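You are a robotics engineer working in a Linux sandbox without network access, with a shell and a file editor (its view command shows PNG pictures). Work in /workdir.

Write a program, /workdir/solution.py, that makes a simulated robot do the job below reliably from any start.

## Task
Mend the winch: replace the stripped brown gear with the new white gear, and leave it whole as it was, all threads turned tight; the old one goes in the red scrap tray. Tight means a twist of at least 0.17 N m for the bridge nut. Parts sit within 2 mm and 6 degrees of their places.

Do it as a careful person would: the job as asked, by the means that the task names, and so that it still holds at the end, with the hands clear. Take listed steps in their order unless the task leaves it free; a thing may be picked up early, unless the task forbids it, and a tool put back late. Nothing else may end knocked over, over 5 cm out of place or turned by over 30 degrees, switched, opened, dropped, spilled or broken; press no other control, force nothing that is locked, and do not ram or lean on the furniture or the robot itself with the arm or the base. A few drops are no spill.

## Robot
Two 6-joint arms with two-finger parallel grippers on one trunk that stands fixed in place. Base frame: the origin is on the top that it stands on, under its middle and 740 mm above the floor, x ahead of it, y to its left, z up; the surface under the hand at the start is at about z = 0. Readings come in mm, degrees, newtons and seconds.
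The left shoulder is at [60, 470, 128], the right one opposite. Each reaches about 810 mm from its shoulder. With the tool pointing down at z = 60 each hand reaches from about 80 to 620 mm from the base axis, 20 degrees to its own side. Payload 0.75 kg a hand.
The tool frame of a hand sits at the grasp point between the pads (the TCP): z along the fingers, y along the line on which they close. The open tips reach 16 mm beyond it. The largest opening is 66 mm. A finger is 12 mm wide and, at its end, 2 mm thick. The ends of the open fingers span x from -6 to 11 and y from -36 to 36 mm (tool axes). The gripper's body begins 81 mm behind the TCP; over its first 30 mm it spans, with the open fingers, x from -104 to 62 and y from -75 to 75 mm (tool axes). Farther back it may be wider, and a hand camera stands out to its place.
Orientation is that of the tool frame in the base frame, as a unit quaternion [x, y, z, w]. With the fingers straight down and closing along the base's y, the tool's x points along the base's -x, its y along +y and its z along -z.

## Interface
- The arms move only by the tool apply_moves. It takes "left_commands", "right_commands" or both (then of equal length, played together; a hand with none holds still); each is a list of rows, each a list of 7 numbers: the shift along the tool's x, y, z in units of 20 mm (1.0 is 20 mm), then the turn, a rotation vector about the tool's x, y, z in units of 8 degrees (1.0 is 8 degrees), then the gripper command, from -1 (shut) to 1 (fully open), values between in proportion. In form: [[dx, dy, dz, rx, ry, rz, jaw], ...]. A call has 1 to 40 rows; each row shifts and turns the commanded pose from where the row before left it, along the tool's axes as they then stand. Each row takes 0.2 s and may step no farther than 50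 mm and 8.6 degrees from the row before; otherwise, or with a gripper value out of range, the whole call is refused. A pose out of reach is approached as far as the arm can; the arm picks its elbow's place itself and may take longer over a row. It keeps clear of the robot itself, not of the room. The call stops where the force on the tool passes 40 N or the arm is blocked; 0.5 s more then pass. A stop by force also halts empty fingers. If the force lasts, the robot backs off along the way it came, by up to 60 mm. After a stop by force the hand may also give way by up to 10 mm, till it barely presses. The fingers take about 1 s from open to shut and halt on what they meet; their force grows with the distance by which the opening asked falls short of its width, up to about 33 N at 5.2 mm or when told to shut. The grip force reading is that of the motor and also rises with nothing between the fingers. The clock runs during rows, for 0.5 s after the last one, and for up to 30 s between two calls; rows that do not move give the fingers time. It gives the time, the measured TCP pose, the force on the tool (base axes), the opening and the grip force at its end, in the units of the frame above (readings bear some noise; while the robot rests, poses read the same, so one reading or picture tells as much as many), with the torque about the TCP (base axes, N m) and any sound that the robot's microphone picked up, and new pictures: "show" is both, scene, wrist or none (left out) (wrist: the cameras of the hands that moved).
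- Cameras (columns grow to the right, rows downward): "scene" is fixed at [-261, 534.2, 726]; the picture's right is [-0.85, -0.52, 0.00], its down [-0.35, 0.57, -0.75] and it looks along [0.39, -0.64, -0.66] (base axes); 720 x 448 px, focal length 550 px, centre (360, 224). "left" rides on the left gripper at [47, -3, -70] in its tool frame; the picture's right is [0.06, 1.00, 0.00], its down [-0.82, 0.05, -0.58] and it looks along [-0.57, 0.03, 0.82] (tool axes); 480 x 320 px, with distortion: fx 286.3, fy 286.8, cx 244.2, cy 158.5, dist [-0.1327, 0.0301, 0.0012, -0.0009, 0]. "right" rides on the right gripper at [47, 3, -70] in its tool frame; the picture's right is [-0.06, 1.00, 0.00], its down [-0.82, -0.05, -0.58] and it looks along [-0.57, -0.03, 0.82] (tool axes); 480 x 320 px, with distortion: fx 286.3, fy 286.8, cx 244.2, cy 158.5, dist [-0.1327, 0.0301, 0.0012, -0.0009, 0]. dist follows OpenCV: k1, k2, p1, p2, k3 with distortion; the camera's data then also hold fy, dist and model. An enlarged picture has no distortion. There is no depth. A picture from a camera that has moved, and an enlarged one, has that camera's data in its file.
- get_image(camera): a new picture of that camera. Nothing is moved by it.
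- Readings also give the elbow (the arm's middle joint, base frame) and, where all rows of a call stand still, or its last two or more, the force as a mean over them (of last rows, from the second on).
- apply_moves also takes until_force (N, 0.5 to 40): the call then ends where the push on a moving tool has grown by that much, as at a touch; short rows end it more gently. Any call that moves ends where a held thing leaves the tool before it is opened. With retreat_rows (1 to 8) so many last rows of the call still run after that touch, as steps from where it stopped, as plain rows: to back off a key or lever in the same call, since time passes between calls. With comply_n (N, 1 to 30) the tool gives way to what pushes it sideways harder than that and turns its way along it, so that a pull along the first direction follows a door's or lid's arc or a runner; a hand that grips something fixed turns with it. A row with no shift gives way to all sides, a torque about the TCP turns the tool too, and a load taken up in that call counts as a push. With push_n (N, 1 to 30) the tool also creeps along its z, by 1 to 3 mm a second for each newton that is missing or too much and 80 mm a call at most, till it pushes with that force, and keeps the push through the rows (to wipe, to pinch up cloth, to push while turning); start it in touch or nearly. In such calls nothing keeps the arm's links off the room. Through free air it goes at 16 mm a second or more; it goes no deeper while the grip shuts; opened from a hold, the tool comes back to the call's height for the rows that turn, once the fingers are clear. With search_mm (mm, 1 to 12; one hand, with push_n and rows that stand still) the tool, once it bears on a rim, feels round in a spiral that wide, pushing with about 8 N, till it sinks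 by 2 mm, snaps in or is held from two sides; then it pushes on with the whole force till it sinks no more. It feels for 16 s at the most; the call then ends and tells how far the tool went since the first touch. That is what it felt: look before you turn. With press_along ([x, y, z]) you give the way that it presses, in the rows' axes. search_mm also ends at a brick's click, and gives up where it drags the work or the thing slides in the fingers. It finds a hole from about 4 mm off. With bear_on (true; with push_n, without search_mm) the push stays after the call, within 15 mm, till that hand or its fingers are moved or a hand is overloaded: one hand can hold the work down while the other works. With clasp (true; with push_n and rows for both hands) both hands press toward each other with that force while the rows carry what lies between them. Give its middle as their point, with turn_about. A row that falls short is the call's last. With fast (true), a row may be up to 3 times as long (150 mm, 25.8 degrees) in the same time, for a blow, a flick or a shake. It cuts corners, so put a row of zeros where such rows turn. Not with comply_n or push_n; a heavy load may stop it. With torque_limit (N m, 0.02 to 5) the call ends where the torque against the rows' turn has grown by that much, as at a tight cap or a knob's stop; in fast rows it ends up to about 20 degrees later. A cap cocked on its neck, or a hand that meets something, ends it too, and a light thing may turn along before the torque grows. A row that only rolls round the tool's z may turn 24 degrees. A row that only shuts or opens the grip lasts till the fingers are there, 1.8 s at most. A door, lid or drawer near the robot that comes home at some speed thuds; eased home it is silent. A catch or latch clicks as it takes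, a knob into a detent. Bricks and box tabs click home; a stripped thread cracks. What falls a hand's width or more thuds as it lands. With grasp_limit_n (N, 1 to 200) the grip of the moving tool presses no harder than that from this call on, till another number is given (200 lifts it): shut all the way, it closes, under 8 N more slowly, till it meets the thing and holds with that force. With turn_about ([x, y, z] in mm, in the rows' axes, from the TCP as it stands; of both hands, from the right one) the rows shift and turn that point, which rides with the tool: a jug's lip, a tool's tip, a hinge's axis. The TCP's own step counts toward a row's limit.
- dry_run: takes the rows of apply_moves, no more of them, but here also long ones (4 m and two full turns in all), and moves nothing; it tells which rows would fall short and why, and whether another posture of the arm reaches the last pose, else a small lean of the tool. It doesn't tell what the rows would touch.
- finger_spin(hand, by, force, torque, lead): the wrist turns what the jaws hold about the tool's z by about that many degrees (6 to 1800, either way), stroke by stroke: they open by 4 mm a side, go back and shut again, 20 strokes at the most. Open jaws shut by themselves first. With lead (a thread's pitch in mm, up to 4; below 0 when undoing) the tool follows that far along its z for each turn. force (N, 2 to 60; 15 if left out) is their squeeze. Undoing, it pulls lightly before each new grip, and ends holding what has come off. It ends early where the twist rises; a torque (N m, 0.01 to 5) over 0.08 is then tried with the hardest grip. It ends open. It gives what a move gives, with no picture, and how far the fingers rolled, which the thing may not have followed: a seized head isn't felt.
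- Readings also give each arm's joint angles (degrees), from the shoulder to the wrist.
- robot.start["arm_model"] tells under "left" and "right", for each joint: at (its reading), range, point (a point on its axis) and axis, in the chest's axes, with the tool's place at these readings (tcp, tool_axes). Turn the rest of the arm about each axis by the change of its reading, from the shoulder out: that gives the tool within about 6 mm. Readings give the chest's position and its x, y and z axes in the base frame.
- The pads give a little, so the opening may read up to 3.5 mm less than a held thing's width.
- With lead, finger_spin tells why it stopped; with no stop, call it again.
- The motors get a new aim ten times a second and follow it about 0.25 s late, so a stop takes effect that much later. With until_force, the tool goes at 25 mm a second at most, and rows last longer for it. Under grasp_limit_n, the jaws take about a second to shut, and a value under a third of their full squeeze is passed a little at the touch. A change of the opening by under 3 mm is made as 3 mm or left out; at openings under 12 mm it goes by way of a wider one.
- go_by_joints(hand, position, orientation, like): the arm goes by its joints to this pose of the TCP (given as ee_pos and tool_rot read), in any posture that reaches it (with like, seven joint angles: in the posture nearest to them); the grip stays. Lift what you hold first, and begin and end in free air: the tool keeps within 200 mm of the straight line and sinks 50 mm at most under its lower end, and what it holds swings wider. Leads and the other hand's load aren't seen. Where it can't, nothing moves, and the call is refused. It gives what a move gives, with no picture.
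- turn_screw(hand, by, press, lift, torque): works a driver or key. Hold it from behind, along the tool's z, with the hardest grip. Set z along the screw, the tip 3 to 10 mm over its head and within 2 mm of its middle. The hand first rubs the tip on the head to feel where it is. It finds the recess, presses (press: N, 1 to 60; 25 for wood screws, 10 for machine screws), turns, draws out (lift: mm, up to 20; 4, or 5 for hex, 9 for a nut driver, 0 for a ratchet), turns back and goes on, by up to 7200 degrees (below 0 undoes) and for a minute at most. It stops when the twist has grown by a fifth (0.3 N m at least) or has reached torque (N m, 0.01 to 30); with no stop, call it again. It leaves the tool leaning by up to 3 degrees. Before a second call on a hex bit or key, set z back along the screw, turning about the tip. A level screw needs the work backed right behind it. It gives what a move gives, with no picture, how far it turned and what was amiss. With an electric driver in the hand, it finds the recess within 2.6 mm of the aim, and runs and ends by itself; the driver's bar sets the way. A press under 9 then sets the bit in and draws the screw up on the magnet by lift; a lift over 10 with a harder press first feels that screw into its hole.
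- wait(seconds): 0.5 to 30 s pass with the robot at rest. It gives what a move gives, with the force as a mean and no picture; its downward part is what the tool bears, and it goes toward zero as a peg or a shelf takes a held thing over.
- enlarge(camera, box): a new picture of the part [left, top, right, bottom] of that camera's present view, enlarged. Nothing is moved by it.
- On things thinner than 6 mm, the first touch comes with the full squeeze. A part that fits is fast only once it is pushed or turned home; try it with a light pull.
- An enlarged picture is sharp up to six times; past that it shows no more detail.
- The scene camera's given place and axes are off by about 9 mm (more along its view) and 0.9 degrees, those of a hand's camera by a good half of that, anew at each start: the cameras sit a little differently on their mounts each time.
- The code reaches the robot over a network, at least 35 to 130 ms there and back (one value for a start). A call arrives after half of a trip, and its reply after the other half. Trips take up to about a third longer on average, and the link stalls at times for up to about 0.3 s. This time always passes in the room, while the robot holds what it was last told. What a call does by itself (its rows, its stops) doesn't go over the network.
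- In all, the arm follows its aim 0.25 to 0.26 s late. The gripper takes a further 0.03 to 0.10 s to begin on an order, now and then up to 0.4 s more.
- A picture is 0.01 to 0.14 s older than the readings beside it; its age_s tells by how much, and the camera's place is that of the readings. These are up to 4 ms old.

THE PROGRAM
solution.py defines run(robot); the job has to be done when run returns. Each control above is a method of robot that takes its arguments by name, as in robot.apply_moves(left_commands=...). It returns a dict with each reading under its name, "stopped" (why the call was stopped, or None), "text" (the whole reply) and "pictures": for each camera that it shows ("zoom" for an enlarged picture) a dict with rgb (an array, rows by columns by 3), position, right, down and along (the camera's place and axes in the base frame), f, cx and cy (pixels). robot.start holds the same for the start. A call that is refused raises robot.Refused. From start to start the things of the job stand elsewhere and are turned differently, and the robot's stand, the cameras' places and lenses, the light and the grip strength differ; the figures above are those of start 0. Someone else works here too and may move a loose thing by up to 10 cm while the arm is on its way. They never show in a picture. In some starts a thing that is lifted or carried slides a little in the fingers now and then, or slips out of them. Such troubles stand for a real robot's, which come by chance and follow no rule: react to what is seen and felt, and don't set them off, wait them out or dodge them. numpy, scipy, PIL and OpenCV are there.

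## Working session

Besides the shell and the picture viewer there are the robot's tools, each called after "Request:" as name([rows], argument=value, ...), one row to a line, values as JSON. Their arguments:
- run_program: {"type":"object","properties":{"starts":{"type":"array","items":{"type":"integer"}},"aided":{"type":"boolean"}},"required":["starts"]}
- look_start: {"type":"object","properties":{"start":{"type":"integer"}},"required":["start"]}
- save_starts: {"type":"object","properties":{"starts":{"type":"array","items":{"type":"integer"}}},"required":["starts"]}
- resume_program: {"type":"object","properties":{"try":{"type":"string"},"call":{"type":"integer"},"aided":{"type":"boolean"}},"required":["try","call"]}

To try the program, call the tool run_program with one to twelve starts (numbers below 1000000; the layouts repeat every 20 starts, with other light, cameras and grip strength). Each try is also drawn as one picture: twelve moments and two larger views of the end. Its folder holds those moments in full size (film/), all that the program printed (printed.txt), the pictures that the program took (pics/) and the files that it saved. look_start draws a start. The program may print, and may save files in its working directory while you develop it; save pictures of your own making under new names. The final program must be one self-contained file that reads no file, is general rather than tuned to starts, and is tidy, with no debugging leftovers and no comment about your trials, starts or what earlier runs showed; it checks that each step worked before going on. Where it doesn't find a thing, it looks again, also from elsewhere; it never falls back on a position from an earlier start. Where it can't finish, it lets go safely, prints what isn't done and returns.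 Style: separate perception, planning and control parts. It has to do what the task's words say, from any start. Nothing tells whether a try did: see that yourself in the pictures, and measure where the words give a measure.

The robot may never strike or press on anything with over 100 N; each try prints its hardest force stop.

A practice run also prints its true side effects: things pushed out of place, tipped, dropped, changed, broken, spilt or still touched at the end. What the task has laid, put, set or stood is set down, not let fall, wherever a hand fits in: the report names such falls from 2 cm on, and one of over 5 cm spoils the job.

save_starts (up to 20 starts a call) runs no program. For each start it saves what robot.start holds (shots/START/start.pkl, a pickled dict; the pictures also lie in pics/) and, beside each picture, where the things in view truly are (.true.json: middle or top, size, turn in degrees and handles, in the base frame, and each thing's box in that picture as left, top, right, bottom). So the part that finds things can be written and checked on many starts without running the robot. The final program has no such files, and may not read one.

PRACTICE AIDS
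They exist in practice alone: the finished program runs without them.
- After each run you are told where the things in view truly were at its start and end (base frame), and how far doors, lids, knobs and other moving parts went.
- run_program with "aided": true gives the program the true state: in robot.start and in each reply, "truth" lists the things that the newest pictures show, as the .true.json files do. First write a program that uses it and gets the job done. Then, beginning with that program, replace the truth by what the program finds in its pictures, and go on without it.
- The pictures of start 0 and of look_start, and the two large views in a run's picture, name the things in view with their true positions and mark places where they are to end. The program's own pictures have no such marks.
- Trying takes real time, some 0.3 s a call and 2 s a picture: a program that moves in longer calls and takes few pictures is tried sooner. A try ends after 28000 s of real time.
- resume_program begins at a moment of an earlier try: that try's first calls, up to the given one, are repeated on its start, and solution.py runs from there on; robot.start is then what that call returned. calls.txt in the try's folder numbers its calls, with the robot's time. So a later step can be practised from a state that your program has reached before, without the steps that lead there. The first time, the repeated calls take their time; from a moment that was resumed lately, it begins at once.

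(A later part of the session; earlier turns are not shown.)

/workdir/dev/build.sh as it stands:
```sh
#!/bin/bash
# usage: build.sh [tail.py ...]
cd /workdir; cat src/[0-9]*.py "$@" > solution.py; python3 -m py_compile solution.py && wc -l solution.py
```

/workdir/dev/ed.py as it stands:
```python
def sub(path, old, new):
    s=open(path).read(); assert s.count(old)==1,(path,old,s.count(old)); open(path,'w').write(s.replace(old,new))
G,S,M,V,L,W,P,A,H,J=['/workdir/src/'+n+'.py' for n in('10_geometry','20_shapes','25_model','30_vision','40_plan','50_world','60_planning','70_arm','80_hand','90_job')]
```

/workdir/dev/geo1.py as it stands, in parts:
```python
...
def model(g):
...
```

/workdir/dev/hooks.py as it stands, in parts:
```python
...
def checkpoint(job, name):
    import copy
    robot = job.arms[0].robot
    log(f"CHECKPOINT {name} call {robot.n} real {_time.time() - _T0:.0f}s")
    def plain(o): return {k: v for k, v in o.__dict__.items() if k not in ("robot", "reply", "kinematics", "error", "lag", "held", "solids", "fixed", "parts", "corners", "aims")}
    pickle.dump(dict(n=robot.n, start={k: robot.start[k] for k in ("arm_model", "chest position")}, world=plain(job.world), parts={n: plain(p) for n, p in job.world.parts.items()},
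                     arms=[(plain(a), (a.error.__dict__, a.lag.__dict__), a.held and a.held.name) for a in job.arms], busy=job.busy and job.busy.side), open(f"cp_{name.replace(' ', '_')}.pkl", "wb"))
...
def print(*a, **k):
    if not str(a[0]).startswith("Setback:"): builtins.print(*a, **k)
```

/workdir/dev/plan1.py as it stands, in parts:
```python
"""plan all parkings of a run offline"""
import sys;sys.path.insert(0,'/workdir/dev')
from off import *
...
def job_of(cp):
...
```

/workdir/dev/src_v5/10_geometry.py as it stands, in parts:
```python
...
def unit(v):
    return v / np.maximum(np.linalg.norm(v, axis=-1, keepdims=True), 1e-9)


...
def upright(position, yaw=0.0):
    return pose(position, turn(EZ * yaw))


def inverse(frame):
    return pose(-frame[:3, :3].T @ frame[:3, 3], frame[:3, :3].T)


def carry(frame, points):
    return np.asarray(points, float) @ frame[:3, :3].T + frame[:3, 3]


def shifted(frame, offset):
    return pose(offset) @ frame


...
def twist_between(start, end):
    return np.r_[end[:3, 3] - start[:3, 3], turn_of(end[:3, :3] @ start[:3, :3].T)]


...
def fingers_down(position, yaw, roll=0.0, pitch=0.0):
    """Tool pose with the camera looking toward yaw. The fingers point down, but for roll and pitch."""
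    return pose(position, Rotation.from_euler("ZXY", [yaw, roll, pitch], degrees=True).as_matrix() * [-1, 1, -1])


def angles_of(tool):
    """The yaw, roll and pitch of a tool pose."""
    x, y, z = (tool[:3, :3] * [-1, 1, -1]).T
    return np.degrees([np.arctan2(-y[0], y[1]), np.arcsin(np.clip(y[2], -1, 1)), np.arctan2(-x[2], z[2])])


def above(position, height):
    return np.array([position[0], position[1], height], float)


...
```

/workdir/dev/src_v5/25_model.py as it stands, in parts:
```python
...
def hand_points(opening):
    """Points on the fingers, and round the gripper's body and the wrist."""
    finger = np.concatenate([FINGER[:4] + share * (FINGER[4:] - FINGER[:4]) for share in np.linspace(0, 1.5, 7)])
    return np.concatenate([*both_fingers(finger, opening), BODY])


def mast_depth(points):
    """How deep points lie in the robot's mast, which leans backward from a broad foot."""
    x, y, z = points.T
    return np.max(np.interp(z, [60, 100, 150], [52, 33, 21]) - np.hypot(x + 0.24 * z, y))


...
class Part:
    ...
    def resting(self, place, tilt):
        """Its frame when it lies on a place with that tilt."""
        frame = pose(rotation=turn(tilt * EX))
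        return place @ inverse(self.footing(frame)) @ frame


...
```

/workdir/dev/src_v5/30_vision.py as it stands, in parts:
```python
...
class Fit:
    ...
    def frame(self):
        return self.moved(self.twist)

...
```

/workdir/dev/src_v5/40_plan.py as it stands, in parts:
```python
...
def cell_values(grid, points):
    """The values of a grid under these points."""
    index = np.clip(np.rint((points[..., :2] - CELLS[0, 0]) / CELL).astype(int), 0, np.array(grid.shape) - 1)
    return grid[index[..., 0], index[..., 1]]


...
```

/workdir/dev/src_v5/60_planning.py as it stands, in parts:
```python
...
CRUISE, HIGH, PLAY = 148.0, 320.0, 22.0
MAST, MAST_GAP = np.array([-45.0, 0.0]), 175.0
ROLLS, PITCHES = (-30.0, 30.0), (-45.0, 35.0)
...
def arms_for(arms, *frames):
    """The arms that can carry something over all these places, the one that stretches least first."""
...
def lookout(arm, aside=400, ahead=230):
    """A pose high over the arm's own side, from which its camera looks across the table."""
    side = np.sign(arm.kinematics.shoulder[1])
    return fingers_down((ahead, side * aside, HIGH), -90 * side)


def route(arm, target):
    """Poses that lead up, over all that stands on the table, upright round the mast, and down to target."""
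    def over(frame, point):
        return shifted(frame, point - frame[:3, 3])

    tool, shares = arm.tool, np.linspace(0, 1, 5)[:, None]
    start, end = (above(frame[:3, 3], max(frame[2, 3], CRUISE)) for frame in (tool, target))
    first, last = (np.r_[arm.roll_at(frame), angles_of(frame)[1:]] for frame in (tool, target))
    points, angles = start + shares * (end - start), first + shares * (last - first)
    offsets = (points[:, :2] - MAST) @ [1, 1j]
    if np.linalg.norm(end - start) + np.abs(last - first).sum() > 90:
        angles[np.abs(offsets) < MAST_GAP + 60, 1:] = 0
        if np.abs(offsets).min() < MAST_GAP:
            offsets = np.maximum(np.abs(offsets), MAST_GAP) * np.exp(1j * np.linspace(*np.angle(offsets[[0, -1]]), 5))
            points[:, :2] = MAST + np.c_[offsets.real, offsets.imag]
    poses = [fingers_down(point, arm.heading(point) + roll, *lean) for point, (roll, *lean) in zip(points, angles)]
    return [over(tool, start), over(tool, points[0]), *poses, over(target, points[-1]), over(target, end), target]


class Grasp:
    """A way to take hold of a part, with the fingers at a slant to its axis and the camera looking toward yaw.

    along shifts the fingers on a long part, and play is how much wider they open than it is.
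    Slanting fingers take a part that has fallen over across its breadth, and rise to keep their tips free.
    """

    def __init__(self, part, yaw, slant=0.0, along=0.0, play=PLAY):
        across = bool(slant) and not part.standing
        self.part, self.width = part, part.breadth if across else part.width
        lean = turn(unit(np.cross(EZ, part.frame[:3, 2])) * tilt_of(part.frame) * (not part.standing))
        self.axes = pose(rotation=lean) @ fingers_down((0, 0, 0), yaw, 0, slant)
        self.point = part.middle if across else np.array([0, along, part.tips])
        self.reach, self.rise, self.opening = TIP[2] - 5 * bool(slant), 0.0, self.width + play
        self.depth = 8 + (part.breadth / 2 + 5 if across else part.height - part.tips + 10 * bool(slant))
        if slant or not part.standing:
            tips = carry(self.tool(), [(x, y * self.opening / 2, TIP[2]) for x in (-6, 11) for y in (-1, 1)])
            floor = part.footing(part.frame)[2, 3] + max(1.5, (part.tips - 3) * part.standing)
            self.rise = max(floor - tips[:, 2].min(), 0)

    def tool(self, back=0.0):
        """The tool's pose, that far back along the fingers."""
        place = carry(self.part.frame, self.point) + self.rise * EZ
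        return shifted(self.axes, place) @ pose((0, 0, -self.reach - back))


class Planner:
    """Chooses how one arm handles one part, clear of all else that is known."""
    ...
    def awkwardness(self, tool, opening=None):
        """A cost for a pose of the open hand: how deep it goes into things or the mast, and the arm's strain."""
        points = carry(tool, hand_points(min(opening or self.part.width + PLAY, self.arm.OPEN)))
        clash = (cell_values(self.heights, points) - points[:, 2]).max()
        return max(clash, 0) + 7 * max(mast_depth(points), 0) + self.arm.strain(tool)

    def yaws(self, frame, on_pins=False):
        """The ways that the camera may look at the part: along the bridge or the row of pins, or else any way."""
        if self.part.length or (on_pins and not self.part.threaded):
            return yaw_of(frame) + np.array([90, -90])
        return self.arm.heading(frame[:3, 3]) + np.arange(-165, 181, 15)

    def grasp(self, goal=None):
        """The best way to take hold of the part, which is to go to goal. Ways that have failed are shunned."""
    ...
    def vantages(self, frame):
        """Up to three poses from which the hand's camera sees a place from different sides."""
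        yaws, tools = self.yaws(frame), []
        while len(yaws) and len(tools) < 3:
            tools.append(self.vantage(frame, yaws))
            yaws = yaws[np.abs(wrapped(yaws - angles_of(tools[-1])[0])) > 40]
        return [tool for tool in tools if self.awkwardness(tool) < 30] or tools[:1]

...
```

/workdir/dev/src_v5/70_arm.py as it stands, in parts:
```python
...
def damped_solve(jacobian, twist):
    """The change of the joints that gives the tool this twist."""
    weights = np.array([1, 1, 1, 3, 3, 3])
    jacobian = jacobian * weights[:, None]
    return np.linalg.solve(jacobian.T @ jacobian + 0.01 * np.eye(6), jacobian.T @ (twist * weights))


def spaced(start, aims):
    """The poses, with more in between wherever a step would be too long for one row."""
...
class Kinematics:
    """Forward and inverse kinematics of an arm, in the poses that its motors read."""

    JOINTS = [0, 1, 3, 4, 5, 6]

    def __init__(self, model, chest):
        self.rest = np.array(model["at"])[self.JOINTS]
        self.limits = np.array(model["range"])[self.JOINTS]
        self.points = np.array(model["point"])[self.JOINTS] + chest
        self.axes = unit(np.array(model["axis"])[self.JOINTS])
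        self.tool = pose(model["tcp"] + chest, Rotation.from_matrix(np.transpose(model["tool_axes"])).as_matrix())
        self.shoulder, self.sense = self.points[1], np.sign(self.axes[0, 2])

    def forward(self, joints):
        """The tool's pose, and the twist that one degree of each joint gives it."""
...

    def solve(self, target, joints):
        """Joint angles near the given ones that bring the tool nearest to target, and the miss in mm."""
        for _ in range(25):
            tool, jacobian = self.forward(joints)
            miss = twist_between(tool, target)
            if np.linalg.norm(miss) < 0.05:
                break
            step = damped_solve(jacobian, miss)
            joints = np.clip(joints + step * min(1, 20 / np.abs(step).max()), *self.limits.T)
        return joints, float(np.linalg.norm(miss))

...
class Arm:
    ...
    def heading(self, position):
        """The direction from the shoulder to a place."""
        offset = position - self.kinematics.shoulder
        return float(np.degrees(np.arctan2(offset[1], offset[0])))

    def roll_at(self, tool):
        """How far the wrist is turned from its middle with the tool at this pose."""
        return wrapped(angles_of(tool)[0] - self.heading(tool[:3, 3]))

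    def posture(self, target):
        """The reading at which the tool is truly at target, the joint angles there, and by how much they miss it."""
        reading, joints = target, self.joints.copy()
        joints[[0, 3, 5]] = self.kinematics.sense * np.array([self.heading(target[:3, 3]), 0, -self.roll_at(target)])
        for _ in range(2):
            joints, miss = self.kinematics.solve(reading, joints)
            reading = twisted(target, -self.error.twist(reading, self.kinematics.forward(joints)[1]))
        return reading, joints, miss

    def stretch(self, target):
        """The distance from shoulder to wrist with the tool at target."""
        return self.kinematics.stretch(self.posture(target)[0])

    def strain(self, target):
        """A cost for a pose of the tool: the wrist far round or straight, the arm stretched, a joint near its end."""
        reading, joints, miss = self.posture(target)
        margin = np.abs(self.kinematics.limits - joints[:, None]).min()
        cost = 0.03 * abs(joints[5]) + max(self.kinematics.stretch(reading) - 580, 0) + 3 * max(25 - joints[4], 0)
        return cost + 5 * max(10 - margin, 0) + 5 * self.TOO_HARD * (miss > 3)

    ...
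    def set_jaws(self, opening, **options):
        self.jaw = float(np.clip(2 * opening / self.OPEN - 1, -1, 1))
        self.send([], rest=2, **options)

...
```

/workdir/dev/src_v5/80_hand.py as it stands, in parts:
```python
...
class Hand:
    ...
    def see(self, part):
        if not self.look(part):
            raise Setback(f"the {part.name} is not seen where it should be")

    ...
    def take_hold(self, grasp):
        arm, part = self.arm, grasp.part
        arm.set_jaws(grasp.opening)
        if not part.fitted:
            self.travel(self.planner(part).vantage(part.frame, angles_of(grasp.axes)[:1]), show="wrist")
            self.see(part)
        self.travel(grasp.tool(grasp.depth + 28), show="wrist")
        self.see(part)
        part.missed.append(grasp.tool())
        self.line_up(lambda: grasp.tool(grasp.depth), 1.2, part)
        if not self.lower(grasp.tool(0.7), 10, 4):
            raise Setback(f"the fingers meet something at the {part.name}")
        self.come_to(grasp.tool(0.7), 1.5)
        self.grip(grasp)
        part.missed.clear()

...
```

```bash
cd /workdir; cat > /tmp/e1.py <<'E'
import sys;sys.path.insert(0,'/workdir/dev')
from ed import *
s=open(P).read()
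a=s.index('def route(arm, target):');b=s.index('class Grasp:')
s=s[:a]+'''def drawn_in(arm, point):
    """The point, moved along the line from the shoulder until it is clear of the shoulder and the mast."""
    shoulder = arm.kinematics.shoulder[:2]
    span, way, mast = np.linalg.norm(point[:2] - shoulder), unit(point[:2] - shoulder), MAST - shoulder
    overlap_squared = MAST_GAP ** 2 - mast @ mast + (mast @ way) ** 2
    if overlap_squared > 0 and mast @ way > 0:
        span = min(span, mast @ way - np.sqrt(overlap_squared))
    return above(shoulder + max(span, SHOULDER_GAP) * way, point[2])


def route(arm, target):
    """Poses that lead up, over all that stands on the table, and down to target. A long way is gone upright."""
    def over(frame, point):
        return shifted(frame, point - frame[:3, 3])

    tool, shares = arm.tool, np.linspace(0, 1, 7)
    start, end = (above(frame[:3, 3], max(frame[2, 3], CRUISE)) for frame in (tool, target))
    way = [over(tool, start), over(target, end)]
    first, last = arm.roll_at(tool), arm.roll_at(target)
    if np.linalg.norm(end - start) + abs(last - first) > 90:
        points = [drawn_in(arm, start + share * (end - start)) for share in shares]
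        poses = [fingers_down(point, arm.heading(point) + roll)
                 for point, roll in zip(points, first + shares * (last - first))]
        way[1:1] = [over(tool, points[0]), *poses, over(target, points[-1])]
    return [*map(arm.within_reach, way), target]


'''+s[b:]
s=s.replace("MAST, MAST_GAP = np.array([-45.0, 0.0]), 175.0","MAST, MAST_GAP, SHOULDER_GAP = np.array([-45.0, 0.0]), 175.0, 200.0")
s=s.replace("np.arange(-165, 181, 15)","np.arange(-165, 166, 15)")
open(P,'w').write(s)
sub(A,'''    def solve(self, target, joints):
        """Joint angles near the given ones that bring the tool nearest to target, and the miss in mm."""
''','''    def solve(self, target, joints, margin=0.0):
        """Joint angles near the given ones that bring the tool nearest to target, and the miss in mm."""
''')
sub(A,"*self.limits.T)\n        return joints","*(self.limits + [margin, -margin]).T)\n        return joints")
sub(A,'''        reading, joints = target, self.joints.copy()
        joints[[0, 3, 5]] = self.kinematics.sense * np.array([self.heading(target[:3, 3]), 0, -self.roll_at(target)])
''','''        reading, sense = target, self.kinematics.sense
        joints = np.array([sense * self.heading(target[:3, 3]), 20, 60, 0, 100, -sense * self.roll_at(target)])
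''')
sub(A,'''    def stretch(self, target):
        """The distance from shoulder to wrist''','''    def within_reach(self, target):
        """The pose nearest to target that leaves every joint some room."""
        reading, joints, _ = self.posture(target)
        return target @ inverse(reading) @ self.kinematics.forward(self.kinematics.solve(reading, joints, 6)[0])[0]

    def stretch(self, target):
        """The distance from shoulder to wrist''')
sub(A,'''        margin = np.abs(self.kinematics.limits - joints[:, None]).min()
''','''        margin = min(np.abs(self.kinematics.limits - joints[:, None]).min(), 175 - abs(self.roll_at(target)))
''')
E
python3 /tmp/e1.py; cat > /tmp/k.py <<'E'
import sys;sys.path.insert(0,'/workdir/dev')
from plan1 import *
job=job_of(checkpoint('033_start145','survey'));arm=job.arms[1];K=arm.kinematics
print(K.limits, K.points)
for e in (2,6,8,12,16,20,25,30,40):
    t=K.forward(np.array([0,20,e,0,100,0.]))[0];print(e,round(K.stretch(t),1))
for z in (20,148,230,320):
  for r in (200,250,400,500,530,560):
    t=fingers_down(above(K.shoulder+[0,r,0],z),90);rd,j,m=arm.posture(t);print(z,r,j.round(),round(m,1),round(K.stretch(rd)))
E
python3 /tmp/k.py
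```

```text
[[-175.  175.]
 [-104.   70.]
 [   2.  178.]
 [-175.  175.]
 [-105.  126.]
 [-175.  175.]] [[  59.9 -469.8   80.1]
 [  59.9 -469.8  128.1]
 [ 115.2 -404.   421.7]
 [ 243.2 -251.6  441.3]
 [ 307.2 -175.4  451.1]
 [ 305.6 -176.9  346.4]]
2 604.0
6 605.3
8 605.7
12 605.9
16 605.4
20 604.1
25 601.5
30 597.8
40 586.9
20 200 [ 89. -14. 149.   2.  45.   1.] 0.0 219
20 250 [ 89.  -5. 139.   2.  45.   1.] 0.0 265
20 400 [ 90.  19. 106.   1.  55.   1.] 0.0 409
20 500 [90. 35. 78.  1. 67.  2.] 0.0 507
20 530 [90. 42. 67.  1. 72.  2.] 0.0 536
20 560 [90. 49. 53.  1. 78.  2.] 0.0 566
148 200 [ 89. -29. 132.   1.  76.   1.] 0.0 298
148 250 [ 89. -19. 125.   1.  74.   1.] 0.0 333
148 400 [90.  9. 94.  1. 77.  2.] 0.0 456
148 500 [90. 29. 63.  1. 88.  2.] 0.0 545
148 530 [90. 37. 49.  1. 93.  2.] 0.0 573
148 560 [ 90.  50.  27.   1. 103.   2.] 0.0 600
230 200 [ 89. -30. 118.   1.  93.   1.] 0.0 363
230 250 [ 89. -21. 110.   1.  90.   2.] 0.0 392
230 400 [90.  8. 80.  1. 92.  2.] 0.0 501
230 500 [ 90.  32.  43.   1. 105.   2.] 0.0 583
230 530 [ 90.  46.  17.   1. 116.   2.] 3.0 609
230 560 [ 90.  45.  22.   1. 112.   2.] 29.2 635
320 200 [ 89. -27.  98.   1. 109.   2.] 0.0 441
320 250 [ 89. -18.  91.   1. 107.   2.] 0.0 466
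320 400 [ 90.  12.  56.   1. 112.   2.] 0.0 560
320 500 [ 90.  35.  22.   1. 118.   2.] 17.5 635
320 530 [ 90.  37.  22.   1. 117.   2.] 40.3 659
320 560 [ 90.  38.  22.   1. 116.   2.] 67.9 683
```

```bash
cd /workdir; cat > /tmp/e2.py <<'E'
import sys;sys.path.insert(0,'/workdir/dev')
from ed import *
sub(A,"    JOINTS = [0, 1, 3, 4, 5, 6]\n","    JOINTS, LEAST_BEND = [0, 1, 3, 4, 5, 6], 22.0\n")
sub(A,'''        self.limits = np.array(model["range"])[self.JOINTS]
''','''        self.limits = np.array(model["range"], float)[self.JOINTS]
        self.limits[2, 0] = self.LEAST_BEND
''')
E
python3 /tmp/e2.py; cat > dev/rt1.py <<'E'
import sys;sys.path.insert(0,'/workdir/dev')
from plan1 import *
# random routes between vantages and grasps: worst mast depth and miss on the way
def test(seed):
    job=job_of(checkpoint('033_start145','survey'));w=job.world;arm=job.arms[seed%2];p=w.parts['far nut'];p.fitted=False;pl=Planner(w,arm,p);K=arm.kinematics
    rng=np.random.default_rng(seed);T=[];out=[];sg=np.sign(K.shoulder[1])
    while len(T)<90:
        f=upright((rng.uniform(-150,400),sg*rng.uniform(-120,600) if rng.uniform()<.5 else rng.uniform(-150,150),0),rng.uniform(-180,180))
        if cell_values(w.off_robot,f[:3,3]) and arms_for([arm],f):
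            try:
                T+=pl.vantages(f);p.frame=p.resting(f,rng.choice([0,90]));g=pl.grasp();T.append(g.tool(g.depth+28))
            except Setback:pass
    T=[t for t in T if arm.strain(t)<100];T+=[lookout(arm,a,b) for a in (400,260,120) for b in (230,310,160)];bad=0
    out.append(f'worst end {max(pl.awkwardness(t) for t in T):.0f}')
    for k in range(250):
        a,b=(T[i] for i in rng.integers(len(T),size=2));arm.reading,arm.joints,_=arm.posture(a);arm.jacobian=K.forward(arm.joints)[1]
        way=route(arm,b);R=spaced(arm.tool,way);d=max(mast_depth(carry(t,hand_points(66))) for t in R);j=arm.joints;s=0;low=min(t[2,3] for t in way[:-1]);m5=999;jump=0
        for t in R:
            j2,m=K.solve(arm.posture(t)[0],j);jump=max(jump,np.abs(j2-j).max());j=j2;s=max(s,m);m5=min(m5,j[4])
        e=max(mast_depth(carry(t,hand_points(66))) for t in (a,b))
        if d>max(e,0)+3 or s>1 or low<138 or m5<15 or jump>25:bad+=1;out.append(f'{a[:3,3].round()} {angles_of(a).round()} {b[:3,3].round()} {angles_of(b).round()} mast {d:.0f}/{e:.0f} miss {s:.0f} low {low:.0f} j5 {m5:.0f} jump {jump:.0f}')
    return out[:14]+[bad]
from multiprocessing import Pool
for o in Pool(2).map(test,[0,1]):print(*o,sep='\n')
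E
time python3 dev/rt1.py
```

```text
worst end 56
[ 85. -65. 148.] [164.   0.   0.] [373.  87. 148.] [-51.   0.   0.] mast 9/-6 miss 0 low 148 j5 74 jump 22
[314. 402.  68.] [-14.  -2.  30.] [ 64. -68.  72.] [-56.  -6.  20.] mast 5/-38 miss 0 low 59 j5 74 jump 31
[278.  67. 148.] [-62.   0.   0.] [  2. -11. 149.] [-33.   0.  34.] mast 9/-8 miss 0 low 148 j5 73 jump 19
[219. 518. 148.] [89.  0.  0.] [  2. -11. 149.] [-33.   0.  34.] mast 9/-8 miss 0 low 148 j5 73 jump 19
[247. 529. 148.] [134.   0.   0.] [-92. 128.  67.] [-99.   0.   0.] mast 6/-11 miss 0 low 148 j5 59 jump 7
[ 37. -35. 148.] [-29.   0.   0.] [329. 383. 148.] [33.  0.  0.] mast 10/-2 miss 0 low 148 j5 73 jump 17
[402.  95. 148.] [-96.   0.   0.] [  2. -11. 149.] [-33.   0.  34.] mast 9/-8 miss 0 low 148 j5 73 jump 19
[-68. 117.  67.] [-110.    0.    0.] [136. 223. 148.] [-73.   0.   0.] mast 10/-6 miss 0 low 148 j5 67 jump 8
[-68. 117.  67.] [-110.    0.    0.] [329. 383. 148.] [33.  0.  0.] mast 10/-6 miss 0 low 148 j5 67 jump 7
[150.  93. 148.] [-77.   0.   0.] [ 64. -68.  72.] [-56.  -6.  20.] mast 5/-38 miss 0 low 59 j5 74 jump 31
[151. 207.  73.] [-80.  -7. -20.] [ 82. -34. 148.] [-151.    0.    0.] mast 7/-30 miss 0 low 148 j5 48 jump 15
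[-88. 173.  74.] [-102.  -26.   10.] [-68. 117.  67.] [-110.    0.    0.] mast 10/-6 miss 0 low 148 j5 60 jump 7
[-68. 117.  67.] [-110.    0.    0.] [ 95. -67.  72.] [-61. -13.  20.] mast 10/-6 miss 0 low 64 j5 67 jump 29
28
worst end 11
[ 31.   7. 153.] [128.   0. -20.] [ 208. -464.  148.] [-88.   0.   0.] mast 8/-10 miss 0 low 148 j5 57 jump 10
[ -38. -141.  148.] [123.   0.   0.] [ -68. -147.  148.] [78.  0.  0.] mast 9/-0 miss 0 low 148 j5 74 jump 8
[ 348. -251.  148.] [37.  0.  0.] [ 31.   7. 153.] [128.   0. -20.] mast 8/-10 miss 0 low 148 j5 57 jump 10
[  28. -309.   67.] [ 20. -23.  30.] [ 23.  62. 148.] [173.   0.   0.] mast 16/-7 miss 0 low 148 j5 73 jump 19
[-135.   11.   67.] [172.   0.   0.] [ 265. -297.  148.] [40.  0.  0.] mast 19/1 miss 0 low 148 j5 74 jump 16
[ 23.  62. 148.] [173.   0.   0.] [115. -18. 148.] [35.  0.  0.] mast 16/-7 miss 0 low 148 j5 74 jump 19
[-135.   11.   67.] [172.   0.   0.] [140. -35. 148.] [80.  0.  0.] mast 19/1 miss 0 low 148 j5 74 jump 16
[-135.   11.   67.] [172.   0.   0.] [ 310. -400.  320.] [90.  0. -0.] mast 19/1 miss 0 low 148 j5 74 jump 16
[-165.  -59.  153.] [ 67.   0. -20.] [ 31.   7. 153.] [128.   0. -20.] mast 8/-6 miss 0 low 153 j5 57 jump 10
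[ 31.   7. 153.] [128.   0. -20.] [ 115. -270.  148.] [75.  0.  0.] mast 8/-10 miss 0 low 148 j5 57 jump 10
[ 31.   7. 153.] [128.   0. -20.] [ -68. -147.  148.] [78.  0.  0.] mast 8/-3 miss 0 low 148 j5 57 jump 11
11
real	0m35.763s
user	1m9.377s
sys	0m0.084s
```

```bash
cd /workdir; cat > /tmp/e3.py <<'E'
import sys;sys.path.insert(0,'/workdir/dev')
from ed import *
s=open(A).read()
a=s.index('        for _ in range(25):\n            tool, jacobian = self.forward(joints)');b=s.index('        return joints, float(np.linalg.norm(miss))')
s=s[:a]+'''        low, high = (self.limits + [margin, -margin]).T
        joints = np.clip(joints, low, high)
        for _ in range(25):
            tool, jacobian = self.forward(joints)
            miss = twist_between(tool, target)
            blocked = joints == np.where(damped_solve(jacobian, miss) < 0, low, high)
            step = damped_solve(jacobian * ~blocked, miss)
            if np.abs(step).max() < 0.01:
                break
            joints = np.clip(joints + step * min(1, 20 / np.abs(step).max()), low, high)
'''+s[b:]
open(A,'w').write(s)
sub(H,'''        arm.set_jaws(grasp.opening)
        if not part.fitted:''','''        part.missed.append(grasp.tool())
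        arm.set_jaws(grasp.opening)
        if not part.fitted:''')
sub(H,'''        self.see(part)
        part.missed.append(grasp.tool())
''','''        self.see(part)
''')
E
python3 /tmp/e3.py; sed -i 's/if d>max(e,0)+3 or/if d>max(e,12)+3 or/' dev/rt1.py; time python3 dev/rt1.py; python3 /tmp/k.py | tail -12
```

```text
worst end 56
[314. 402.  68.] [-14.  -2.  30.] [ 64. -68.  72.] [-56.  -6.  20.] mast -33/-38 miss 0 low 148 j5 74 jump 30
[150.  93. 148.] [-77.   0.   0.] [ 64. -68.  72.] [-56.  -6.  20.] mast -33/-38 miss 0 low 148 j5 74 jump 30
[-68. 117.  67.] [-110.    0.    0.] [ 95. -67.  72.] [-61. -13.  20.] mast 10/-6 miss 0 low 148 j5 67 jump 28
[-13. 166. 148.] [-103.    0.    0.] [ 95. -67.  72.] [-61. -13.  20.] mast -26/-26 miss 0 low 148 j5 73 jump 28
[ 95. -67.  72.] [-61. -13.  20.] [228. 138. 148.] [-14.   0.   0.] mast -64/-56 miss 0 low 148 j5 74 jump 28
[398.  56.  67.] [-111.    0.    0.] [ 95. -67.  72.] [-61. -13.  20.] mast -56/-56 miss 0 low 148 j5 74 jump 28
[ 64. -68.  72.] [-56.  -6.  20.] [-142.  162.  148.] [43.  0.  0.] mast -33/-38 miss 0 low 148 j5 72 jump 30
[ 64. -68.  72.] [-56.  -6.  20.] [341. 439. 148.] [-57.   0.   0.] mast -33/-38 miss 0 low 148 j5 74 jump 30
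8
worst end 11
[  28. -309.   67.] [ 20. -23.  30.] [ 23.  62. 148.] [173.   0.   0.] mast 16/-7 miss 0 low 148 j5 73 jump 19
[-135.   11.   67.] [172.   0.   0.] [ 265. -297.  148.] [40.  0.  0.] mast 19/1 miss 0 low 148 j5 73 jump 16
[ 23.  62. 148.] [173.   0.   0.] [115. -18. 148.] [35.  0.  0.] mast 16/-7 miss 0 low 148 j5 74 jump 19
[-135.   11.   67.] [172.   0.   0.] [140. -35. 148.] [80.  0.  0.] mast 19/1 miss 0 low 148 j5 73 jump 16
[-135.   11.   67.] [172.   0.   0.] [ 310. -400.  320.] [90.  0. -0.] mast 19/1 miss 0 low 148 j5 74 jump 16
5
230 200 [ 89. -30. 118.   1.  93.   1.] 0.0 363
230 250 [ 89. -21. 110.   1.  90.   2.] 0.0 392
230 400 [90.  8. 80.  1. 92.  2.] 0.0 501
230 500 [ 90.  32.  43.   1. 105.   2.] 0.0 583
230 530 [ 90.  44.  22.   1. 113.   2.] 3.0 609
230 560 [ 90.  44.  22.   1. 108.   2.] 16.1 635
320 200 [ 89. -27.  98.   1. 109.   2.] 0.0 441
320 250 [ 89. -18.  91.   1. 107.   2.] 0.0 466
320 400 [ 90.  12.  56.   1. 112.   2.] 0.0 560
320 500 [ 90.  34.  22.   1. 118.   3.] 17.4 635
320 530 [ 90.  35.  22.   2. 113.   3.] 29.2 659
320 560 [ 90.  37.  22.   2. 108.   3.] 40.6 683
real	0m37.950s
user	1m14.645s
sys	0m0.088s
```

```bash
cd /workdir; dev/build.sh dev/hooks.py dev/t_tort.py
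```

```text
2134 solution.py
```

Request:
run_program(starts=[160,162,165,170,171,172], aided=true)

```text
start 160: the program ran to its end; ended at 1279 s after 509 calls; force stops 0; side effects: none; picture: runs/039_start160/film.png
truly, at the start (base frame, mm): white gear middle [149.0, -236.0, 20.0], turned 168.0 degrees; green gear middle [135.0, -50.0, 56.0], turned -90.0 degrees; red gear middle [135.0, -90.0, 72.0], turned -90.0 degrees; bearing bridge middle [135.0, -50.0, 76.0], turned -90.0 degrees; winch drum middle [135.0, -90.0, 92.0], turned -90.0 degrees; bridge nut middle [135.0, 36.0, 87.0], turned -90.0 degrees; bridge nut middle [135.0, -136.0, 87.0], turned -90.0 degrees; stripped brown gear middle [135.0, -10.0, 51.0], turned -90.0 degrees; scrap tray top [186.0, 271.0, 4.0], turned -67.0 degrees; leaflet middle [425.0, -14.0, 133.0], turned -87.0 degrees; red scrap tray middle [186.0, 271.0, 14.0], turned -67.0 degrees
truly, at the end (base frame, mm): white gear middle [146.0, -242.0, 20.0], turned 165.0 degrees; green gear middle [328.0, -91.0, 33.0], turned 164.0 degrees; red gear middle [18.0, -167.0, 21.0], turned 171.0 degrees; bearing bridge middle [273.0, -360.0, 4.0], turned -121.0 degrees; winch drum middle [32.0, -221.0, 11.0], turned -80.0 degrees; bridge nut middle [104.0, 175.0, 8.0], turned 19.0 degrees; bridge nut middle [221.0, -275.0, 8.0], turned -17.0 degrees; stripped brown gear middle [135.0, -10.0, 51.0], turned -90.0 degrees; scrap tray top [186.0, 271.0, 4.0], turned -67.0 degrees; red scrap tray middle [186.0, 271.0, 14.0], turned -67.0 degrees
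FAILED the step with the green gear does not work

start 162: the program ran to its end; ended at 667 s after 247 calls; force stops 7, the hardest at 61 N; side effects: none; picture: runs/039_start162/film.png
truly, at the start (base frame, mm): white gear middle [277.0, -171.0, 20.0], turned 58.0 degrees; green gear middle [185.0, 0.0, 56.0], turned -90.0 degrees; red gear middle [185.0, -40.0, 72.0], turned -90.0 degrees; bearing bridge middle [185.0, 0.0, 76.0], turned -90.0 degrees; winch drum middle [185.0, -40.0, 92.0], turned -90.0 degrees; bridge nut middle [185.0, 86.0, 87.0], turned -90.0 degrees; bridge nut middle [185.0, -86.0, 87.0], turned -90.0 degrees; stripped brown gear middle [185.0, 40.0, 51.0], turned -90.0 degrees; scrap tray top [175.0, 242.0, 4.0], turned -110.0 degrees; leaflet middle [482.0, -37.0, 133.0], turned -85.0 degrees; red scrap tray middle [175.0, 242.0, 14.0], turned -110.0 degrees
truly, at the end (base frame, mm): white gear middle [277.0, -171.0, 20.0], turned 58.0 degrees; green gear middle [185.0, 0.0, 56.0], turned -90.0 degrees; red gear middle [185.0, -40.0, 72.0], turned -90.0 degrees; bearing bridge middle [185.0, 0.0, 76.0], turned -90.0 degrees; winch drum middle [574.0, -482.0, 19.0], turned 144.0 degrees; bridge nut middle [185.0, 86.0, 87.0], turned -90.0 degrees; bridge nut middle [185.0, -86.0, 87.0], turned -90.0 degrees; stripped brown gear middle [185.0, 40.0, 51.0], turned -90.0 degrees; scrap tray top [175.0, 242.0, 4.0], turned -110.0 degrees; red scrap tray middle [175.0, 242.0, 14.0], turned -110.0 degrees
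FAILED the step with the drum does not work

start 165: the program ran to its end; ended at 1844 s after 752 calls; force stops 0; side effects: none; picture: runs/039_start165/film.png
truly, at the start (base frame, mm): white gear middle [441.0, -161.0, 20.0], turned -76.0 degrees; green gear middle [335.0, -50.0, 56.0], turned -90.0 degrees; red gear middle [335.0, -90.0, 72.0], turned -90.0 degrees; bearing bridge middle [335.0, -50.0, 76.0], turned -90.0 degrees; winch drum middle [335.0, -90.0, 92.0], turned -90.0 degrees; bridge nut middle [335.0, 36.0, 87.0], turned -90.0 degrees; bridge nut middle [335.0, -136.0, 87.0], turned -90.0 degrees; stripped brown gear middle [335.0, -10.0, 51.0], turned -90.0 degrees; scrap tray top [396.0, 258.0, 4.0], turned -88.0 degrees; red scrap tray middle [396.0, 258.0, 14.0], turned -88.0 degrees; leaflet middle [625.0, -43.0, 133.0], turned -94.0 degrees
truly, at the end (base frame, mm): white gear middle [83.0, -232.0, 20.0], turned 154.0 degrees; green gear middle [240.0, -127.0, 15.0], turned -123.0 degrees; red gear middle [353.0, -276.0, 21.0], turned -166.0 degrees; bearing bridge middle [167.0, -200.0, 4.0], turned -90.0 degrees; winch drum middle [225.0, -225.0, 11.0], turned -36.0 degrees; bridge nut middle [258.0, 156.0, 8.0], turned -111.0 degrees; bridge nut middle [273.0, -279.0, 8.0], turned 168.0 degrees; stripped brown gear middle [398.0, 257.0, 24.0], turned -70.0 degrees; scrap tray top [396.0, 258.0, 4.0], turned -88.0 degrees; red scrap tray middle [396.0, 258.0, 14.0], turned -88.0 degrees

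start 170: the program ran to its end; ended at 1360 s after 573 calls; force stops 0; side effects: none; picture: runs/039_start170/film.png
truly, at the start (base frame, mm): white gear middle [141.0, -173.0, 20.0], turned 2.0 degrees; green gear middle [285.0, -100.0, 56.0], turned -90.0 degrees; red gear middle [285.0, -140.0, 72.0], turned -90.0 degrees; bearing bridge middle [285.0, -100.0, 76.0], turned -90.0 degrees; winch drum middle [285.0, -140.0, 92.0], turned -90.0 degrees; bridge nut middle [285.0, -14.0, 87.0], turned -90.0 degrees; bridge nut middle [285.0, -186.0, 87.0], turned -90.0 degrees; stripped brown gear middle [285.0, -60.0, 51.0], turned -90.0 degrees; scrap tray top [357.0, 138.0, 4.0], turned -77.0 degrees; red scrap tray middle [357.0, 138.0, 14.0], turned -77.0 degrees; leaflet middle [594.0, -33.0, 133.0], turned -86.0 degrees
truly, at the end (base frame, mm): white gear middle [195.0, -152.0, 20.0], turned 34.0 degrees; green gear middle [285.0, -100.0, 56.0], turned -90.0 degrees; red gear middle [458.0, -18.0, 21.0], turned -155.0 degrees; bearing bridge middle [43.0, -188.0, 4.0], turned -120.0 degrees; winch drum middle [173.0, -255.0, 11.0], turned 134.0 degrees; bridge nut middle [157.0, -98.0, 8.0], turned -138.0 degrees; bridge nut middle [245.0, -315.0, 8.0], turned 143.0 degrees; stripped brown gear middle [285.0, -60.0, 51.0], turned -90.0 degrees; scrap tray top [357.0, 138.0, 4.0], turned -77.0 degrees; red scrap tray middle [357.0, 138.0, 14.0], turned -77.0 degrees
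FAILED the step with the red gear does not work

start 171: the program ran to its end; ended at 1588 s after 686 calls; force stops 0; side effects: none; picture: runs/039_start171/film.png
truly, at the start (base frame, mm): white gear middle [203.0, -284.0, 20.0], turned -102.0 degrees; green gear middle [235.0, -100.0, 56.0], turned -90.0 degrees; red gear middle [235.0, -140.0, 72.0], turned -90.0 degrees; bearing bridge middle [235.0, -100.0, 76.0], turned -90.0 degrees; winch drum middle [235.0, -140.0, 92.0], turned -90.0 degrees; bridge nut middle [235.0, -14.0, 87.0], turned -90.0 degrees; bridge nut middle [235.0, -186.0, 87.0], turned -90.0 degrees; stripped brown gear middle [235.0, -60.0, 51.0], turned -90.0 degrees; scrap tray top [197.0, 200.0, 4.0], turned -117.0 degrees; leaflet middle [533.0, -46.0, 133.0], turned -85.0 degrees; red scrap tray middle [197.0, 200.0, 14.0], turned -117.0 degrees
truly, at the end (base frame, mm): white gear middle [141.0, -73.0, 20.0], turned -4.0 degrees; green gear middle [276.0, -379.0, 15.0], turned 44.0 degrees; red gear middle [324.0, -291.0, 21.0], turned 154.0 degrees; bearing bridge middle [27.0, -215.0, 4.0], turned -90.0 degrees; winch drum middle [115.0, -233.0, 11.0], turned 30.0 degrees; bridge nut middle [58.0, -145.0, 8.0], turned 70.0 degrees; bridge nut middle [109.0, -164.0, 8.0], turned -176.0 degrees; stripped brown gear middle [198.0, 198.0, 24.0], turned -85.0 degrees; scrap tray top [197.0, 200.0, 4.0], turned -117.0 degrees; red scrap tray middle [197.0, 200.0, 14.0], turned -117.0 degrees

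start 172: the program ran to its end; ended at 1642 s after 684 calls; force stops 0; side effects: none; picture: runs/039_start172/film.png
truly, at the start (base frame, mm): white gear middle [265.0, -256.0, 20.0], turned 117.0 degrees; green gear middle [185.0, -100.0, 56.0], turned -90.0 degrees; red gear middle [185.0, -140.0, 72.0], turned -90.0 degrees; bearing bridge middle [185.0, -100.0, 76.0], turned -90.0 degrees; winch drum middle [185.0, -140.0, 92.0], turned -90.0 degrees; bridge nut middle [185.0, -14.0, 87.0], turned -90.0 degrees; bridge nut middle [185.0, -186.0, 87.0], turned -90.0 degrees; stripped brown gear middle [185.0, -60.0, 51.0], turned -90.0 degrees; scrap tray top [208.0, 156.0, 4.0], turned -66.0 degrees; leaflet middle [486.0, -111.0, 133.0], turned -89.0 degrees; red scrap tray middle [208.0, 156.0, 14.0], turned -66.0 degrees
truly, at the end (base frame, mm): white gear middle [128.0, -235.0, 20.0], turned -40.0 degrees; green gear middle [80.0, -140.0, 15.0], turned -95.0 degrees; red gear middle [333.0, -497.0, 21.0], turned -178.0 degrees; bearing bridge middle [293.0, -396.0, 4.0], turned -120.0 degrees; winch drum middle [-61.0, -295.0, 11.0], turned 77.0 degrees; bridge nut middle [46.0, -316.0, 13.0], turned 99.0 degrees; bridge nut middle [251.0, -332.0, 8.0], turned -9.0 degrees; stripped brown gear middle [214.0, 151.0, 24.0], turned -85.0 degrees; scrap tray top [208.0, 156.0, 4.0], turned -66.0 degrees; red scrap tray middle [208.0, 156.0, 14.0], turned -66.0 degrees; leaflet middle [486.0, -111.0, 133.0], turned -89.0 degrees
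```

```bash
cd /workdir; for r in 160 162 170; do echo "=== $r"; grep -E "SETBACK|DROP" runs/039_start$r/log.txt | uniq -c | tail -14 | cut -c1-110; done; grep -E "stopped in|out of reach" runs/039_start162/log.txt | grep -v "by as much" | sed -E 's/ +/ /g; s/ M \[[^]]*\]//' | cut -c1-260 | head -14
```

```text
=== 160
      1 DROP off bridge [ 265.7 -340.5    7.6] [ 0.  -1.6]
      1 SETBACK slipped out
      1 DROP off red gear [ 212.3 -235.7   30.6] [ 0.  -3.9]
      1 SETBACK slipped out
      1 DROP off red gear [ 256.  -315.4   18.8] [ 0.  -1.9]
      1 SETBACK slipped out
      1 SETBACK the red gear does not come to stand where it should
      1 DROP off green gear [ 185.5 -160.4   10.8] [0.  0.9]
      1 SETBACK slipped out
      1 SETBACK the fingers meet something at the green gear
      1 DROP off green gear [ 155.9 -100.5   29. ] [0.  2.5]
      1 SETBACK slipped out
      7 SETBACK the hand cannot get at the green gear
      1 SETBACK the step with the green gear does not work
=== 162
      1 SETBACK the drum is not found
      1 SETBACK the right arm does not get there
      1 SETBACK the drum is not found
      1 SETBACK the right arm does not get there
      1 SETBACK the drum is not found
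      1 SETBACK the right arm does not get there
      1 SETBACK the drum is not found
      1 SETBACK the right arm does not get there
      1 SETBACK the drum is not found
      1 SETBACK the right arm does not get there
      1 SETBACK the drum is not found
      1 SETBACK the right arm does not get there
      1 SETBACK the drum is not found
      1 SETBACK the step with the drum does not work
=== 170
      1 DROP off drum [ 236.6 -194.7   43.6] [ 0.  -3.3]
      1 SETBACK slipped out
      1 SETBACK the drum is not seen where it should be
      1 DROP off near nut [272.4 -25.3  70.3] [ 0.  -0.8]
      1 SETBACK slipped out
      1 SETBACK the near nut is not seen where it should be
      1 DROP off bridge [ 116.8 -188.6   16.7] 0
      1 SETBACK slipped out
      1 DROP off bridge [ 132.8 -181.5   21.2] [0.  1.5]
      1 SETBACK slipped out
      1 DROP off red gear [ 289.3 -181.1   42.6] [0.  0.2]
      1 SETBACK slipped out
      7 SETBACK the red gear is not found
      1 SETBACK the step with the red gear does not work
 [123] r tool [ 532.8 -486.1 156.5] tilt [0.2 1. ] yaw -0.6 lag [-21.7 21. 3.9 0.6 2. 4. ] F [-2.3 -0.4 1.6] w 65.7 0.0 stopped in row 20 (right hand): the force on the tool passed its limit at 54 N (the readings are from after the stop); the commanded pose is
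 [204] r tool [ 534. -491.1 154.2] tilt [0. 0.4] yaw -1.4 lag [-12.5 15.3 9.4 0.3 -0.3 3.4] F [-1.5 -0.4 0.8] w 65.7 0.1 stopped in row 20 (right hand): the force on the tool passed its limit at 40 N (the readings are from after the stop); the commanded pose i
 [284] r tool [ 533.7 -488.7 155.1] tilt [0.1 0.4] yaw -0.9 lag [-13.9 17.2 10.3 0.3 -0.2 3.6] F [-3.2 -1.1 1.2] w 65.7 0.0 stopped in row 19 (right hand): the force on the tool passed its limit at 46 N (the readings are from after the stop); the commanded pos
 [364] r tool [ 532.9 -485.6 158.6] tilt [0.2 0.9] yaw -0.4 lag [-18.3 22.3 14. 0.3 0.4 4.4] F [-3.6 1.2 1.2] w 65.7 0.1 stopped in row 19 (right hand): the force on the tool passed its limit at 60 N (the readings are from after the stop); the commanded pose i
 [446] r tool [ 531.6 -488.7 154.9] tilt [0.1 1.7] yaw -1.2 lag [-15.4 17.4 11.2 0.5 1.1 3.4] F [0.7 0. 4.2] w 65.7 0.1 stopped in row 20 (right hand): the force on the tool passed its limit at 61 N (the readings are from after the stop); the commanded pose is
 [526] r tool [ 532.9 -487.4 156.3] tilt [0.2 1. ] yaw -0.7 lag [-16.3 22.2 10.9 0.4 -0. 4.3] F [-3.9 0.6 1.5] w 65.7 0.1 stopped in row 20 (right hand): the force on the tool passed its limit at 50 N (the readings are from after the stop); the commanded pose 
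 [607] r tool [ 532.5 -486.1 155.3] tilt [0.1 1.2] yaw -0.3 lag [-17.8 23. 12. 0.5 0.5 4.5] F [-4.7 -0.9 0.8] w 65.7 0.0 stopped in row 20 (right hand): the force on the tool passed its limit at 56 N (the readings are from after the stop); the commanded pose i
```

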